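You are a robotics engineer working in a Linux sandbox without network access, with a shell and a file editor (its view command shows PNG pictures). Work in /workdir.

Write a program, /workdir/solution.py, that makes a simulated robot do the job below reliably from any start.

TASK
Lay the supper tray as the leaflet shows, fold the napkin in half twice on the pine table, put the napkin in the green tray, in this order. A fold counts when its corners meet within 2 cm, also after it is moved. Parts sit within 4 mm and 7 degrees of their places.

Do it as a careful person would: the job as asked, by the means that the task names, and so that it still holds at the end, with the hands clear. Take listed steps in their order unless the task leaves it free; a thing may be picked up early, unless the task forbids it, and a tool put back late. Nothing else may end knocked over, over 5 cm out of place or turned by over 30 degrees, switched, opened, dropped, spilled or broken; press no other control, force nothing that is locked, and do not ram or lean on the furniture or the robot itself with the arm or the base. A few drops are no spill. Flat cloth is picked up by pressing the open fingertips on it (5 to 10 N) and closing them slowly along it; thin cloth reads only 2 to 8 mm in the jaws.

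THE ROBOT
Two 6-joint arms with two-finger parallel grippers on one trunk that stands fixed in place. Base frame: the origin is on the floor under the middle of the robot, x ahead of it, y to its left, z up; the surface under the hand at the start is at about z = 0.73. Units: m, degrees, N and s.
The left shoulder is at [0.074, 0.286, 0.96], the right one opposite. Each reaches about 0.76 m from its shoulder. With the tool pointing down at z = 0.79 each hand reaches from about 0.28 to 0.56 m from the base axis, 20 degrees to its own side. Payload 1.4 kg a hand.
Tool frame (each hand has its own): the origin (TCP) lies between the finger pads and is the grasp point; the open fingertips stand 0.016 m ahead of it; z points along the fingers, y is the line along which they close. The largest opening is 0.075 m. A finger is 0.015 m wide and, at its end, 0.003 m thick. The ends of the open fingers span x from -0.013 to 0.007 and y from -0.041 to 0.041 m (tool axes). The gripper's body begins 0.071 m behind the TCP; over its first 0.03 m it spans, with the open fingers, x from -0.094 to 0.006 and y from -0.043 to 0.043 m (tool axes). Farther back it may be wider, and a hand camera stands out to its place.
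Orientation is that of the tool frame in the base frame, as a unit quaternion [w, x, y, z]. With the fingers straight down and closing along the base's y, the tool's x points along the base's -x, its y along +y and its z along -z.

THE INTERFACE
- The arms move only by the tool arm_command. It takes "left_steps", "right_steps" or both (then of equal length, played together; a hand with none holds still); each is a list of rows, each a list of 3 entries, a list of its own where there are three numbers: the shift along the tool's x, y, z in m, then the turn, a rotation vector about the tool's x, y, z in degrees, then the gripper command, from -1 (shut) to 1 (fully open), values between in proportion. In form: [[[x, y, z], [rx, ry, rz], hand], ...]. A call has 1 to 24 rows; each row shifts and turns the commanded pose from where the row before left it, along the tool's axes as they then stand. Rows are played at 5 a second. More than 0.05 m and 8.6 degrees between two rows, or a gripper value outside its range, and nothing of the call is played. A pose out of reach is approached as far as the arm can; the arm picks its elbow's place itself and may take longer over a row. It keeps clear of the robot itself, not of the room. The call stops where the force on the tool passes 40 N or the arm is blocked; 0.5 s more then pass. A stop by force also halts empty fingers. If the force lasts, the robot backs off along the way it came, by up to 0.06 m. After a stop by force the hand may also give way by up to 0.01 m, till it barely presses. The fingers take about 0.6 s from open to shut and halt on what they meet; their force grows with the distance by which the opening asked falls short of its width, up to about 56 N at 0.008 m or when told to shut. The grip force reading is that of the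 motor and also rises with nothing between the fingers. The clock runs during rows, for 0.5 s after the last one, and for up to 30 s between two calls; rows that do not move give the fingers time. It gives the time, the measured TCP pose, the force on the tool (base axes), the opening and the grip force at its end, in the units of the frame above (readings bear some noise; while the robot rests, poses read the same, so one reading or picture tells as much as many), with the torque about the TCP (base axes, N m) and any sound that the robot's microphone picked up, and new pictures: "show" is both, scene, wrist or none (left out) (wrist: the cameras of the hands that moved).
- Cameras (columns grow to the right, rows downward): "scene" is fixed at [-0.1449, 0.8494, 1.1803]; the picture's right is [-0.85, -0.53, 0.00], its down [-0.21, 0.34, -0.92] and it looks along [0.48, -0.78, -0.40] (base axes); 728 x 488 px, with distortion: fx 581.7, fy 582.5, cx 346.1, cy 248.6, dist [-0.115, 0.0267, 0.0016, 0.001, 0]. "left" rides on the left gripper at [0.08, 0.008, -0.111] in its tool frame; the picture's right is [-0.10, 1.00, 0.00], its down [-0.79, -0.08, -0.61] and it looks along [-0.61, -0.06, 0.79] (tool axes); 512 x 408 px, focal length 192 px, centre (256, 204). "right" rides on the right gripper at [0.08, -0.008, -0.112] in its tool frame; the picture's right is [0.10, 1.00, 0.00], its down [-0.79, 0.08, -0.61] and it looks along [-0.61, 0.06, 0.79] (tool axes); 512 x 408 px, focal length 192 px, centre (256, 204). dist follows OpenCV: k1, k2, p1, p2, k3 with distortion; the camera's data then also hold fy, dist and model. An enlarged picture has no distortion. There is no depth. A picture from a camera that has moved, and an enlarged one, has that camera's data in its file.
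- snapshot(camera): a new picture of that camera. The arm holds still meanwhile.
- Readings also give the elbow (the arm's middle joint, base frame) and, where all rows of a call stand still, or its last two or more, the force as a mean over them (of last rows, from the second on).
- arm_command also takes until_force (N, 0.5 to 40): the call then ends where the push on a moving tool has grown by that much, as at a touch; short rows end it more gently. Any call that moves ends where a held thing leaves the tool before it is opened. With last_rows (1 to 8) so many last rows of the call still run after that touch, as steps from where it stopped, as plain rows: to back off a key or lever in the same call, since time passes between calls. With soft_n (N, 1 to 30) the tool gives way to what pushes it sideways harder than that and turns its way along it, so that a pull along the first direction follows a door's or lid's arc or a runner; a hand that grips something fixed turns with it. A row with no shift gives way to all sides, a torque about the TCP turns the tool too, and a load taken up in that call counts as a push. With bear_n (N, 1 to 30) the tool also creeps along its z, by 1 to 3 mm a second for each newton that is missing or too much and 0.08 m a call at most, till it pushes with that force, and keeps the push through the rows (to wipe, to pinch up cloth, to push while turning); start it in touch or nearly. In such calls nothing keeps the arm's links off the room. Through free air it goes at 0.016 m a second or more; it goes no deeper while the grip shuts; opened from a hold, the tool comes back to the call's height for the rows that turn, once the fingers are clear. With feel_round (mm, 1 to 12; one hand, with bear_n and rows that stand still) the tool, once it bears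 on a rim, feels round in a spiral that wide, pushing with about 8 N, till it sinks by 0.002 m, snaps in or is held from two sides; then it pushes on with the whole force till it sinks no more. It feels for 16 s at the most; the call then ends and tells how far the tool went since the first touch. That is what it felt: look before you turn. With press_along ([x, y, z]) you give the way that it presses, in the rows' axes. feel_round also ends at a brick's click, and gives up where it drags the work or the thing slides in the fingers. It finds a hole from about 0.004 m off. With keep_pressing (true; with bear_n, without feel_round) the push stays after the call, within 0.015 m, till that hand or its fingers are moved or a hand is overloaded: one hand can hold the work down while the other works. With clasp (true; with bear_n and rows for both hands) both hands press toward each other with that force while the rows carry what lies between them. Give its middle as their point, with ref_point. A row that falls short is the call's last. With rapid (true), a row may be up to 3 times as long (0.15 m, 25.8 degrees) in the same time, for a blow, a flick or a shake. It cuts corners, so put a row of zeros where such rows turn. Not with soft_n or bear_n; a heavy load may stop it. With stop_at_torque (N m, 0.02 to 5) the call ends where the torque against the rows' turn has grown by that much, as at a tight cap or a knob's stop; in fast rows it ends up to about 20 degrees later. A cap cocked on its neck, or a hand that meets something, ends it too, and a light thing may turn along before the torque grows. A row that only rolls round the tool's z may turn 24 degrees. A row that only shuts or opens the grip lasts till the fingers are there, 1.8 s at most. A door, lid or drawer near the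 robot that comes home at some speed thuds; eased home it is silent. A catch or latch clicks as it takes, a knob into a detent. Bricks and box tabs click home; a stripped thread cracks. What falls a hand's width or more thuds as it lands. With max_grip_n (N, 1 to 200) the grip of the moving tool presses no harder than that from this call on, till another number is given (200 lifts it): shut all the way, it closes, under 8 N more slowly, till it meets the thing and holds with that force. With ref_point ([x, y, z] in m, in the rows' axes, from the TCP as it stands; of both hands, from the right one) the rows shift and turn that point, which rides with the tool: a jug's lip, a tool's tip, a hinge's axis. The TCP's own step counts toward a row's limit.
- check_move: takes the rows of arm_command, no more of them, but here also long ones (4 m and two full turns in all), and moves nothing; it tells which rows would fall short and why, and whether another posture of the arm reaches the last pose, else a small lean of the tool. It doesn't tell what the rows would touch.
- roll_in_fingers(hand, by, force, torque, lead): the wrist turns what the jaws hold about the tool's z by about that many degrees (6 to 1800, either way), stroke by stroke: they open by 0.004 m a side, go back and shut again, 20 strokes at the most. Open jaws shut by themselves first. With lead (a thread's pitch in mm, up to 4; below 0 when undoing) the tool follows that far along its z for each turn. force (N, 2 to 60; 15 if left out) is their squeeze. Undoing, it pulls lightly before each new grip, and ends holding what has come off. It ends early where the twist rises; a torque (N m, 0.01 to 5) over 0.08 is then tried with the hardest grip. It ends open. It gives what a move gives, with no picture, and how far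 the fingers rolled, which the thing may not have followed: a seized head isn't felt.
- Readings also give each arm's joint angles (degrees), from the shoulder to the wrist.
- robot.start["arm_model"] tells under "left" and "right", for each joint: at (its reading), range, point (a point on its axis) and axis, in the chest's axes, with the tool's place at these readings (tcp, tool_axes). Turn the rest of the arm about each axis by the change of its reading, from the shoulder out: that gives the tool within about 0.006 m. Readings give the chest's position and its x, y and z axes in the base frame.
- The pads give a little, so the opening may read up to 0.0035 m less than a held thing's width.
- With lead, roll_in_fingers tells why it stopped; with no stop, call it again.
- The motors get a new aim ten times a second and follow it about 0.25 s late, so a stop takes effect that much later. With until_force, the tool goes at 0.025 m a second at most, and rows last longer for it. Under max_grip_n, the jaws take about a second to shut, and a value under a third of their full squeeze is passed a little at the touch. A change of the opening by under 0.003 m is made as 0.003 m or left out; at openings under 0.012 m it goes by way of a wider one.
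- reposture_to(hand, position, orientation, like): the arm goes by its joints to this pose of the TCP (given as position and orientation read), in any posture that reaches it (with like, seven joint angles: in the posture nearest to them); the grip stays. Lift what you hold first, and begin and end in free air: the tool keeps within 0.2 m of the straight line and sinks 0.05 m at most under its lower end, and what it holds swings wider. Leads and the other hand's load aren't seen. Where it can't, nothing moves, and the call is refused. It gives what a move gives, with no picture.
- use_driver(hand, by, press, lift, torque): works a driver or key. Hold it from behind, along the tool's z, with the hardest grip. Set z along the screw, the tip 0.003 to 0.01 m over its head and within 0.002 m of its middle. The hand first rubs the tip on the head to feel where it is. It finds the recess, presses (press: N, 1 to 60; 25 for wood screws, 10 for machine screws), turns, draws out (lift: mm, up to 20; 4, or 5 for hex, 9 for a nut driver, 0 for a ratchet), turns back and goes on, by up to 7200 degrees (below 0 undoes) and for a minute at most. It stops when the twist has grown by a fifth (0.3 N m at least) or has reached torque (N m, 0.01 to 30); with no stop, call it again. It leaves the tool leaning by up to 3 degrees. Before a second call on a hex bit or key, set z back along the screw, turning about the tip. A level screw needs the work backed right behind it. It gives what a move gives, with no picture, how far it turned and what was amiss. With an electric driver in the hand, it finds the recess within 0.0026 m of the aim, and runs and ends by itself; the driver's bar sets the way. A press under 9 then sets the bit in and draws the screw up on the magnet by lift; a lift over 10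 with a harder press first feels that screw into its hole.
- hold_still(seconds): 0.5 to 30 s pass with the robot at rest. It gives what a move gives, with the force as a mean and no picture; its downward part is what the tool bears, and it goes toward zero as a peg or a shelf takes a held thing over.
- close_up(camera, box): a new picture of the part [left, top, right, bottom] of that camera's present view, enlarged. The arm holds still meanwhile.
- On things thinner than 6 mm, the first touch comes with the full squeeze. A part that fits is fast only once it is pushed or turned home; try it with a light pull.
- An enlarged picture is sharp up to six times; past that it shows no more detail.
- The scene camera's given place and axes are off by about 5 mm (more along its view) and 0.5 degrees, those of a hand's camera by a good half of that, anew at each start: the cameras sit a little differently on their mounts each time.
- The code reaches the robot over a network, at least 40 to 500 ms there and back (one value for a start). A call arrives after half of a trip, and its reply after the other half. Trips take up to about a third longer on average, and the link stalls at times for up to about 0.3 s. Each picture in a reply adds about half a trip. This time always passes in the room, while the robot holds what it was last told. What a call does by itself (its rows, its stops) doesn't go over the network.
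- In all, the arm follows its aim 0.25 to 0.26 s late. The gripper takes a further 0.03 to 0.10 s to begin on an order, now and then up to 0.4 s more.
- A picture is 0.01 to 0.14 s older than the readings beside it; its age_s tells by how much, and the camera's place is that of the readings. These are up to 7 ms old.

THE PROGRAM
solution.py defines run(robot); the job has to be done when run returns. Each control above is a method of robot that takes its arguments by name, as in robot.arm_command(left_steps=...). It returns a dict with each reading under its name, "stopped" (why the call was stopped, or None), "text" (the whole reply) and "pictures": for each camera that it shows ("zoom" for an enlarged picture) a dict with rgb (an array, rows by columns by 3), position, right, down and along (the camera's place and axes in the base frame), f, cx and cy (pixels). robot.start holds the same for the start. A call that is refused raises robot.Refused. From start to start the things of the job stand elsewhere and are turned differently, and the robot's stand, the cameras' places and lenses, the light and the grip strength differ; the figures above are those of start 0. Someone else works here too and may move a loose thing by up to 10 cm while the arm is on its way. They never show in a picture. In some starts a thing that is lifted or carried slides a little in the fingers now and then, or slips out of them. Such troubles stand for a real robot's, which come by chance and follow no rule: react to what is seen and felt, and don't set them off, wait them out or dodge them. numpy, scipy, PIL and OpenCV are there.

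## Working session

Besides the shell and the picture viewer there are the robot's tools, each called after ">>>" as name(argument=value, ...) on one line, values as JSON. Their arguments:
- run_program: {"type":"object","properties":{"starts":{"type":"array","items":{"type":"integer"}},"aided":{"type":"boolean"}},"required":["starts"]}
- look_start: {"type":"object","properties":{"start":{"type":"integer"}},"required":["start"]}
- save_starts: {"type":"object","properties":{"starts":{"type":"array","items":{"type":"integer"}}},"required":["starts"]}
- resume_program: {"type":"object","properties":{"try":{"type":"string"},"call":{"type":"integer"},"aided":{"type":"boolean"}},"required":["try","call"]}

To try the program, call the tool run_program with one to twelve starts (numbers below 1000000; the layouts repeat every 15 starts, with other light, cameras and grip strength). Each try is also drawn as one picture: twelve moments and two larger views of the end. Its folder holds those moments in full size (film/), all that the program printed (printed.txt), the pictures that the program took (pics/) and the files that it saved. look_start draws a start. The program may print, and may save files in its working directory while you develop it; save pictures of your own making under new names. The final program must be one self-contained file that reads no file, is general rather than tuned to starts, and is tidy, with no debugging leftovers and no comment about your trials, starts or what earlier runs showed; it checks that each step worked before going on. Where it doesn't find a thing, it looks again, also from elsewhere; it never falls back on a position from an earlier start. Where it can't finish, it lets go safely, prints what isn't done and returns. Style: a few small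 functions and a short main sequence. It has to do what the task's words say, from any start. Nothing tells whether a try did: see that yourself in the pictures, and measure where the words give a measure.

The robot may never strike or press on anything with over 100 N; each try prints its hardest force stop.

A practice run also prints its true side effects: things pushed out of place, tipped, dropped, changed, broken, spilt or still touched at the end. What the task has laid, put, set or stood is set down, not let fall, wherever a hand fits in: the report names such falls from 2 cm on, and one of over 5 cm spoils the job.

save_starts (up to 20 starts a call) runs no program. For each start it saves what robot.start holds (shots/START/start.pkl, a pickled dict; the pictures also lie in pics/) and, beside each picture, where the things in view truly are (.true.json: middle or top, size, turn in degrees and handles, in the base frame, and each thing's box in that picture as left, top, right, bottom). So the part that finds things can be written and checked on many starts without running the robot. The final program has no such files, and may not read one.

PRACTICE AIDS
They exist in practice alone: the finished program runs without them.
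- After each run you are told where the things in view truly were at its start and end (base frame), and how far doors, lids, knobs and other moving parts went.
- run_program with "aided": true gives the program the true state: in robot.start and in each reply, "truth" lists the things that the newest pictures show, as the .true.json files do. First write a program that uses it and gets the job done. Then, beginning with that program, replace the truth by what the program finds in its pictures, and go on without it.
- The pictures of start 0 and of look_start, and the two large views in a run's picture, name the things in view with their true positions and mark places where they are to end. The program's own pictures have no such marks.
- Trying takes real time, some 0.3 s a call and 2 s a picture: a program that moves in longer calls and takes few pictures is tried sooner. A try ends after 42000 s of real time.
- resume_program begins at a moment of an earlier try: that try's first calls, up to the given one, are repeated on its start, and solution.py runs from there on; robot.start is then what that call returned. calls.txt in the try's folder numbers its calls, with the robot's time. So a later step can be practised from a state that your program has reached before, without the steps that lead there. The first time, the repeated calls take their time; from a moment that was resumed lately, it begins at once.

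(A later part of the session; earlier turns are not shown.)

```bash
cd /workdir; ls; ls runs | tail -20; wc -l src/*.py
```

```text
dev
pics
runs
shots
solution.py
src
start0
038_start207
038_start208
038_start209
039_start196
040_start196
041_start196
042_start210
042_start211
042_start212
042_start213
042_start214
042_start216
042_start218
042_start219
042_start220
042_start223
042_start227
042_start229
043_start220
044_start220
  190 src/a_base.py
  143 src/b_models.py
  291 src/c_seeing.py
   98 src/d_moving.py
  107 src/e_survey.py
  189 src/f_finding.py
  166 src/g_laying.py
  104 src/h_touch.py
  154 src/i_napkin.py
  276 src/j_folding.py
   66 src/k_main.py
 1784 total
```

```bash
cd /workdir; cat src/h_touch.py src/i_napkin.py
```

```text
# ---------------------------------------------------------------- touching the cloth

STIFFNESS = np.array([80, 80, 80, 11, 10, 10])    # of the joints, in N m for each radian


def tip(arm):
    return apply(arm.tool(), (0, 0, TIP))


def bearing(arm, target, force, torque=0.0):
    """The command under which the fingertips, held up at this pose, press straight down with that force."""
    joints = arm.joints_for(target)[0]
    jacobian = arm.chain.forward(joints + arm.estimate.get(arm.hand)[:6])[1]
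    torques = jacobian.T @ np.r_[-force * UP, torque + np.cross(TIP * target[:3, 2], -force * UP)]
    return arm.chain.forward(joints + torques / STIFFNESS)[0]


def stroke(plans, **options):
    """Lead each arm through its rows of (pose, opening, downward force)."""
    if min(arm.room(target) for arm, plan in plans.items() for target, _, _ in plan) < 0:
        raise Failed("a pose is out of reach")
    for arm, plan in plans.items():
        arm.load = max(arm.load, *(force for _, _, force in plan))
    reply = play({arm: [(bearing(arm, target, force), opening) for target, opening, force in plan]
                  for arm, plan in plans.items()}, **options)
    if reply["stopped"]:
        raise Failed(f"a stroke was stopped: {reply['stopped']}")
    for arm, plan in plans.items():
        arm.load = plan[-1][2]
    return reply


def feel_height(arm, height):
    """Take in that the fingertips rest this high above the table."""
    def residuals(mean):
        return (apply(arm.tool(mean=mean), (0, 0, TIP))[2:] - TABLE - height) / 0.0006
    arm.estimate.update(residuals, [arm.hand, arm.slack], 12)


def ease_of(arm, target, opening):
    """1 where the joints and the hand's body have room to spare at this pose, 0 or less where they have none."""
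    hand = hand_points(opening)
    body = apply(target, hand[hand[:, 2] < -0.03])
    gap = min(clearance(arm.estimate, body), box_gaps(arm.estimate, body, BOXES).min(), body[:, 2].min() - TABLE)
    return min(arm.room(target) / 22, gap / 0.01, 1)


def easiest(arm, choices, opening):
    """Of these choices of fingertip points and tool axes, the first that is reached about as easily as any."""
    merits = []
    for points, axes in choices:
        merits.append(min(ease_of(arm, tips_at(point, axes), opening) for point in points))
        if merits[-1] == 1:
            break
    TRACE("reaching", arm.hand, i := int(np.argmax(np.array(merits) >= 0.75 * max(merits))), round(merits[i], 2))  # DEV
    if max(merits) < 0.1:
        raise Failed("the napkin is out of reach")
    return next(choice for choice, merit in zip(choices, merits) if merit >= 0.75 * max(merits))


def reaching(arm, points, choices, opening):
    """Which of these tool axes suit all the points."""
    return easiest(arm, [(points, axes) for axes in choices], opening)[1]


def hover(targets, opening):
    """Bring the hands above these poses; what each sees from there."""
    roomy = all(arm.room(shifted(target, 0.07 * UP)) > 0 for arm, target in targets.items())
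    reply = move({arm: [shifted(target, height * UP) for height in [0.07] * roomy + [HOVER]]
                  for arm, target in targets.items()}, opening=opening, show="wrist")
    return {arm: look(arm, reply) for arm in targets}


def press(targets, force):
    """Set the fingertips down at these poses and let them bear on the table."""
    move({arm: [shifted(target, 0.022 * UP)] for arm, target in targets.items()}, step=0.02, max_grip_n=200)
    stages = list(zip((0.012, 0.005, 0, 0, 0, 0), np.array([0, 0, 0, 1, 2, 3]) * force / 3))
    stroke({arm: [(shifted(target, height * UP), arm.asked, load) for height, load in stages]
            for arm, target in targets.items()})
    TRACE("drift", "press", targets)  # DEV


def ease_off(targets, *heights):
    """Take the load off the fingertips, which press at these poses, and raise them."""
    TRACE("drift", "ease", targets)  # DEV
    stroke({arm: [(target, arm.asked, arm.load / 2)]
            + [(shifted(target, height * UP), arm.asked, 0) for height in (0, *heights)]
            for arm, target in targets.items()})


def shut(arms, height, **options):
    """Shut the jaws on the gathered cloth, with the fingertips clear of the table so that they draw no more in."""
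    if max(abs(tip(arm)[2] - TABLE - height) for arm in arms) > 0.0015:
        steer({arm: shifted(arm.tool(), (TABLE + height - tip(arm)[2]) * UP) for arm in arms})
    reply = grip(arms, 0.0, 3, **options)
    TRACE("HELD", [round(a.opening * 1e3, 1) for a in arms], [float(round((tip(a)[2] - TABLE) * 1e3, 1)) for a in arms])  # DEV
    return reply


def check_held(arms):
    if min(arm.opening for arm in arms) < 0.0004:
        raise Failed("the napkin is not in the fingers")


# ---------------------------------------------------------------- spreading the napkin

# The napkin's corners in its own frame: far left, near left, near right, far right.
SQUARE = np.pad(rectangle(1, 1), ((0, 0), (0, 1)))


def cloth_points(masks, frame):
    """The points that the napkin covers, in a frame that lies on it or near it."""
    blue = ndimage.binary_opening(masks["cloth"])
    patches = ndimage.label(ndimage.binary_dilation(blue, iterations=5))[0]
    nearness = np.exp(-np.sum((GRID[blue] - frame[:2, 3]) ** 2, axis=1) / 0.25 ** 2) * (masks["blue"][blue] + 0.25)
    if nearness.sum() < 100:
        raise Failed("the napkin is not in sight")
    weights = np.bincount(patches[blue], nearness)
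    blue &= (weights > 0.3 * weights.max())[patches]
    striped = ndimage.binary_dilation(blue, np.ones((1, 9))) & (masks["cloth"] | masks["white"])
    return (GRID[striped] - frame[:2, 3]) @ frame[:2, :2]


def expect_napkin(arms, near):
    arms[0].estimate.reset("napkin", near, [0.1] * 3)


def find_napkin(arms):
    """The napkin's corners, and which of them lie clear of other things."""
    estimate, masks, corners = arms[0].estimate, overview(arms), []
    near = flat_pose(*estimate.get("napkin")[:2])
    near = near @ flat_pose(0, 0, 0, (cv2.minAreaRect(np.float32(cloth_points(masks, near)))[2] + 45) % 90 - 45)
    points = np.pad(cloth_points(masks, near), ((0, 0), (0, 1)))
    for way in SQUARE:
        around = points[np.linalg.norm(points - points[np.argmax(points @ way)], axis=1) < 0.025]
        corners.append(way * ((way * around).max(axis=0) + 0.0015))    # blur rounds the corner off
    corners = apply(near, corners)
    clear = box_gaps(estimate, corners + 0.01 * UP, ["green tray", "stand"]) > 0.003
    TRACE("corners", corners, clear)  # DEV
    return corners, clear


def frame_of(corners, model, weights=(1, 1, 1, 1)):
    """The level frame in which the model's corners come nearest to these."""
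    middles = [np.average(points, axis=0, weights=weights) for points in (corners, model)]
    seen, own = ((points - middle) @ (1, 1j, 0) for points, middle in zip((corners, model), middles))
    return flat_pose(*middles[0], np.angle(np.sum(weights * seen * own.conj()), deg=True)) @ pose(-middles[1])


def free_place(estimate, half, gaps, wish, strain):
    """The frame near the wish where a rectangle keeps these gaps with least strain; how much it beats the wish."""
    def cost(middles, yaw):
        total = 0.002 * np.sum((middles - wish[:2, 3]) ** 2, axis=1) + strain(middles, yaw)
        for name in gaps.keys() & estimate.slots.keys():
            other = estimate.where(name)
            axes = np.c_[flat_pose(0, 0, 0, yaw)[:2, :2], other[:2, :2]]
            apart = np.abs((middles - other[:2, 3]) @ axes) - np.abs(axes.T @ axes) @ np.r_[half, BOXES[name].half]
            total += np.maximum(gaps[name] - apart.max(axis=1), 0) ** 2 + 9 * np.minimum(apart.max(axis=1), 0) ** 2
        return np.sqrt(total.min()), *middles[total.argmin()], yaw

    nearby = GRID[np.abs(GRID - wish[:2, 3]).max(axis=2) < 0.15]
    least, x, y, yaw = min(cost(nearby, yaw) for yaw in range(-20, 26))
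    return flat_pose(x, y, TABLE, yaw), cost(wish[None, :2, 3], yaw_of(wish[:3, 0]))[0] - least


def pull(ways):
    """Press each hand's fingertips on the cloth and draw it along one of that hand's ways, from begin to end."""
    starts, shifts, force = {}, {}, 5
    for arm, own in ways.items():
        choices = [([begin, end, begin + HOVER * UP, end + HOVER * UP],
                    pointing(yaw_of(end - arm.chain.points[0]) + arm.side * aside, tilt))
                   for begin, end in own for aside in (0, 30) for tilt in (15, 5, 25, 35, 45)]
        (begin, end, *_), axes = easiest(arm, choices, 0.014)
        # The soft joints trail by some millimetres.
        starts[arm], shifts[arm] = tips_at(begin + CLOTH * UP, axes), end - begin + 0.007 * unit(end - begin)
    shares = np.linspace(0, 1, 3 + int(max(map(np.linalg.norm, shifts.values())) / 0.008))[1:]
    hover(starts, 0.014)
    press(starts, force)
    # Going ahead before going aside clears the tray's corner.
    stroke({arm: [(shifted(starts[arm], shift * share ** np.array([0.8, 1.5, 1])), arm.asked, force)
                  for share in shares] for arm, shift in shifts.items()})
    ease_off({arm: shifted(starts[arm], shift) for arm, shift in shifts.items()}, 0.008, 0.025, HOVER)


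def stretch(arms, corners, place, pair):
    """Draw a left and a right corner of the napkin to where they belong when it lies flat in this place."""
    ways = {}
    for arm, i in zip(arms, pair):
        shift = apply(place, SQUARE[i] * NAPKIN / 2) - corners[i]
        spots = [corners[i] - place[:3, :3] @ (SQUARE[i] * (inset, 0.028, 0)) for inset in (0.028, 0.05, 0.075, 0.11)]
        ways[arm] = [(spot, spot + share * shift) for share in (1, 0.6) for spot in spots]
    pull(ways)


def slide(arms, frame, place):
    """Draw the flat napkin from one place to the other."""
    ahead = (place - frame)[0, 3] > -0.005
    pull({arm: [(apply(frame, (x, y, 0)), apply(place, (x, y, 0)))
                for x in ((0.06, 0.09, 0.03, 0) if ahead else (-0.04, 0)) for y in sides]
          for arm, sides in zip(arms, ((0.09, 0.06), (-0.13,)))})


def free_corner(arm, corner):
    """Free a corner that is caught in the green tray's wall: pinch it, and lever the fingers against the rim."""
    foot, force = pose(corner, arm.estimate.where("green tray")[:3, :3]), 10

    def beside_wall(opening, lean=0.0):
        return foot @ finger_at(np.array([0.012, -0.016, CLOTH]), leaned(pointing(0, 10), -LEFT, lean), LEFT, opening)

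    hover({arm: beside_wall(0.05)}, 0.05)
    press({arm: beside_wall(0.05)}, force)
    stroke({arm: [(beside_wall(opening), opening, force) for opening in np.linspace(0.05, 0.018, 8)[1:]]})
    grip([arm], 0.0)
    TRACE("tips", arm)  # DEV
    for torque in (0.5, 0.7, 0.7, 0.7, 0.8, 1, 1.3, 1.6, 1.6):
        lean = -np.degrees(np.arcsin(arm.tool()[:3, 2] @ foot[:3, 1]))
        TRACE("NOTE lever", torque, round(lean, 1), arm.opening, np.round(apply(np.linalg.inv(foot), tip(arm)) * 1e3))  # DEV
        levering = bearing(arm, beside_wall(0, lean + 3), force, -torque * foot[:3, 0])
        if lean > 34 or play({arm: [(levering, 0.0)] * 2}, rapid=True)["stopped"]:
            break
        TRACE("caught")  # DEV
    arm.load = 0.0
    move({arm: [shifted(arm.tool(), (0, -0.006, 0.008))]})
    grip([arm], 0.016)
    move({arm: [shifted(beside_wall(0.07), HOVER * UP)]})
    TRACE("tips", arm)  # DEV
    TRACE("caught")  # DEV


def spread_napkin(arms, rucked=False):
    """Draw the napkin flat and clear of the other things; its frame."""
    def strain(middles, yaw):
        return (0.0009 * yaw) ** 2 + 0.2 * np.maximum(middles[:, 0] - 0.56, 0) ** 2

    estimate, model, corners = arms[0].estimate, SQUARE * NAPKIN / 2, np.zeros((4, 3))
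    gaps = {"green tray": 0.018, "tray": 0.002, "stand": 0.014, "leaflet": 0.012}
    for pulls in range(8):
        before, (corners, clear) = corners, find_napkin(arms)
        frame = frame_of(corners, model, clear + 0.05)
        place, gain = free_place(estimate, model[0, :2], gaps, frame, strain)
        touching = box_gaps(estimate, corners, ["green tray"]) < 0.003
        caught = touching & (np.linalg.norm(corners - before, axis=1) < 0.006)
        slack, *pair = max((clear[i] * clear[j] * (np.linalg.norm(model[i] - model[j])
                                                   - np.linalg.norm(corners[i] - corners[j])), i, j)
                           for i, j in itertools.product((0, 1), (2, 3)))
        TRACE("NOTE spread", np.round(difference(frame, place)[[0, 1, 5]] * [1e3, 1e3, 57.3]), "gain", round(gain * 1e3), "slack", round(slack * 1e3), pair, "caught" * int(caught.any()))  # DEV
        if caught.any():
            free_corner(arms[0], corners[caught][0])
            corners = np.zeros((4, 3))    # only the next pull tells whether it is free
        elif slack > 0.013 + 0.002 * pulls or (rucked and not pulls):
            stretch(arms, corners, place, pair)
        elif gain > 0.01 + 0.001 * pulls or touching.any():
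            slide(arms, frame, place)
        else:
            return frame
    raise Failed("the napkin does not come to lie flat and free")
```

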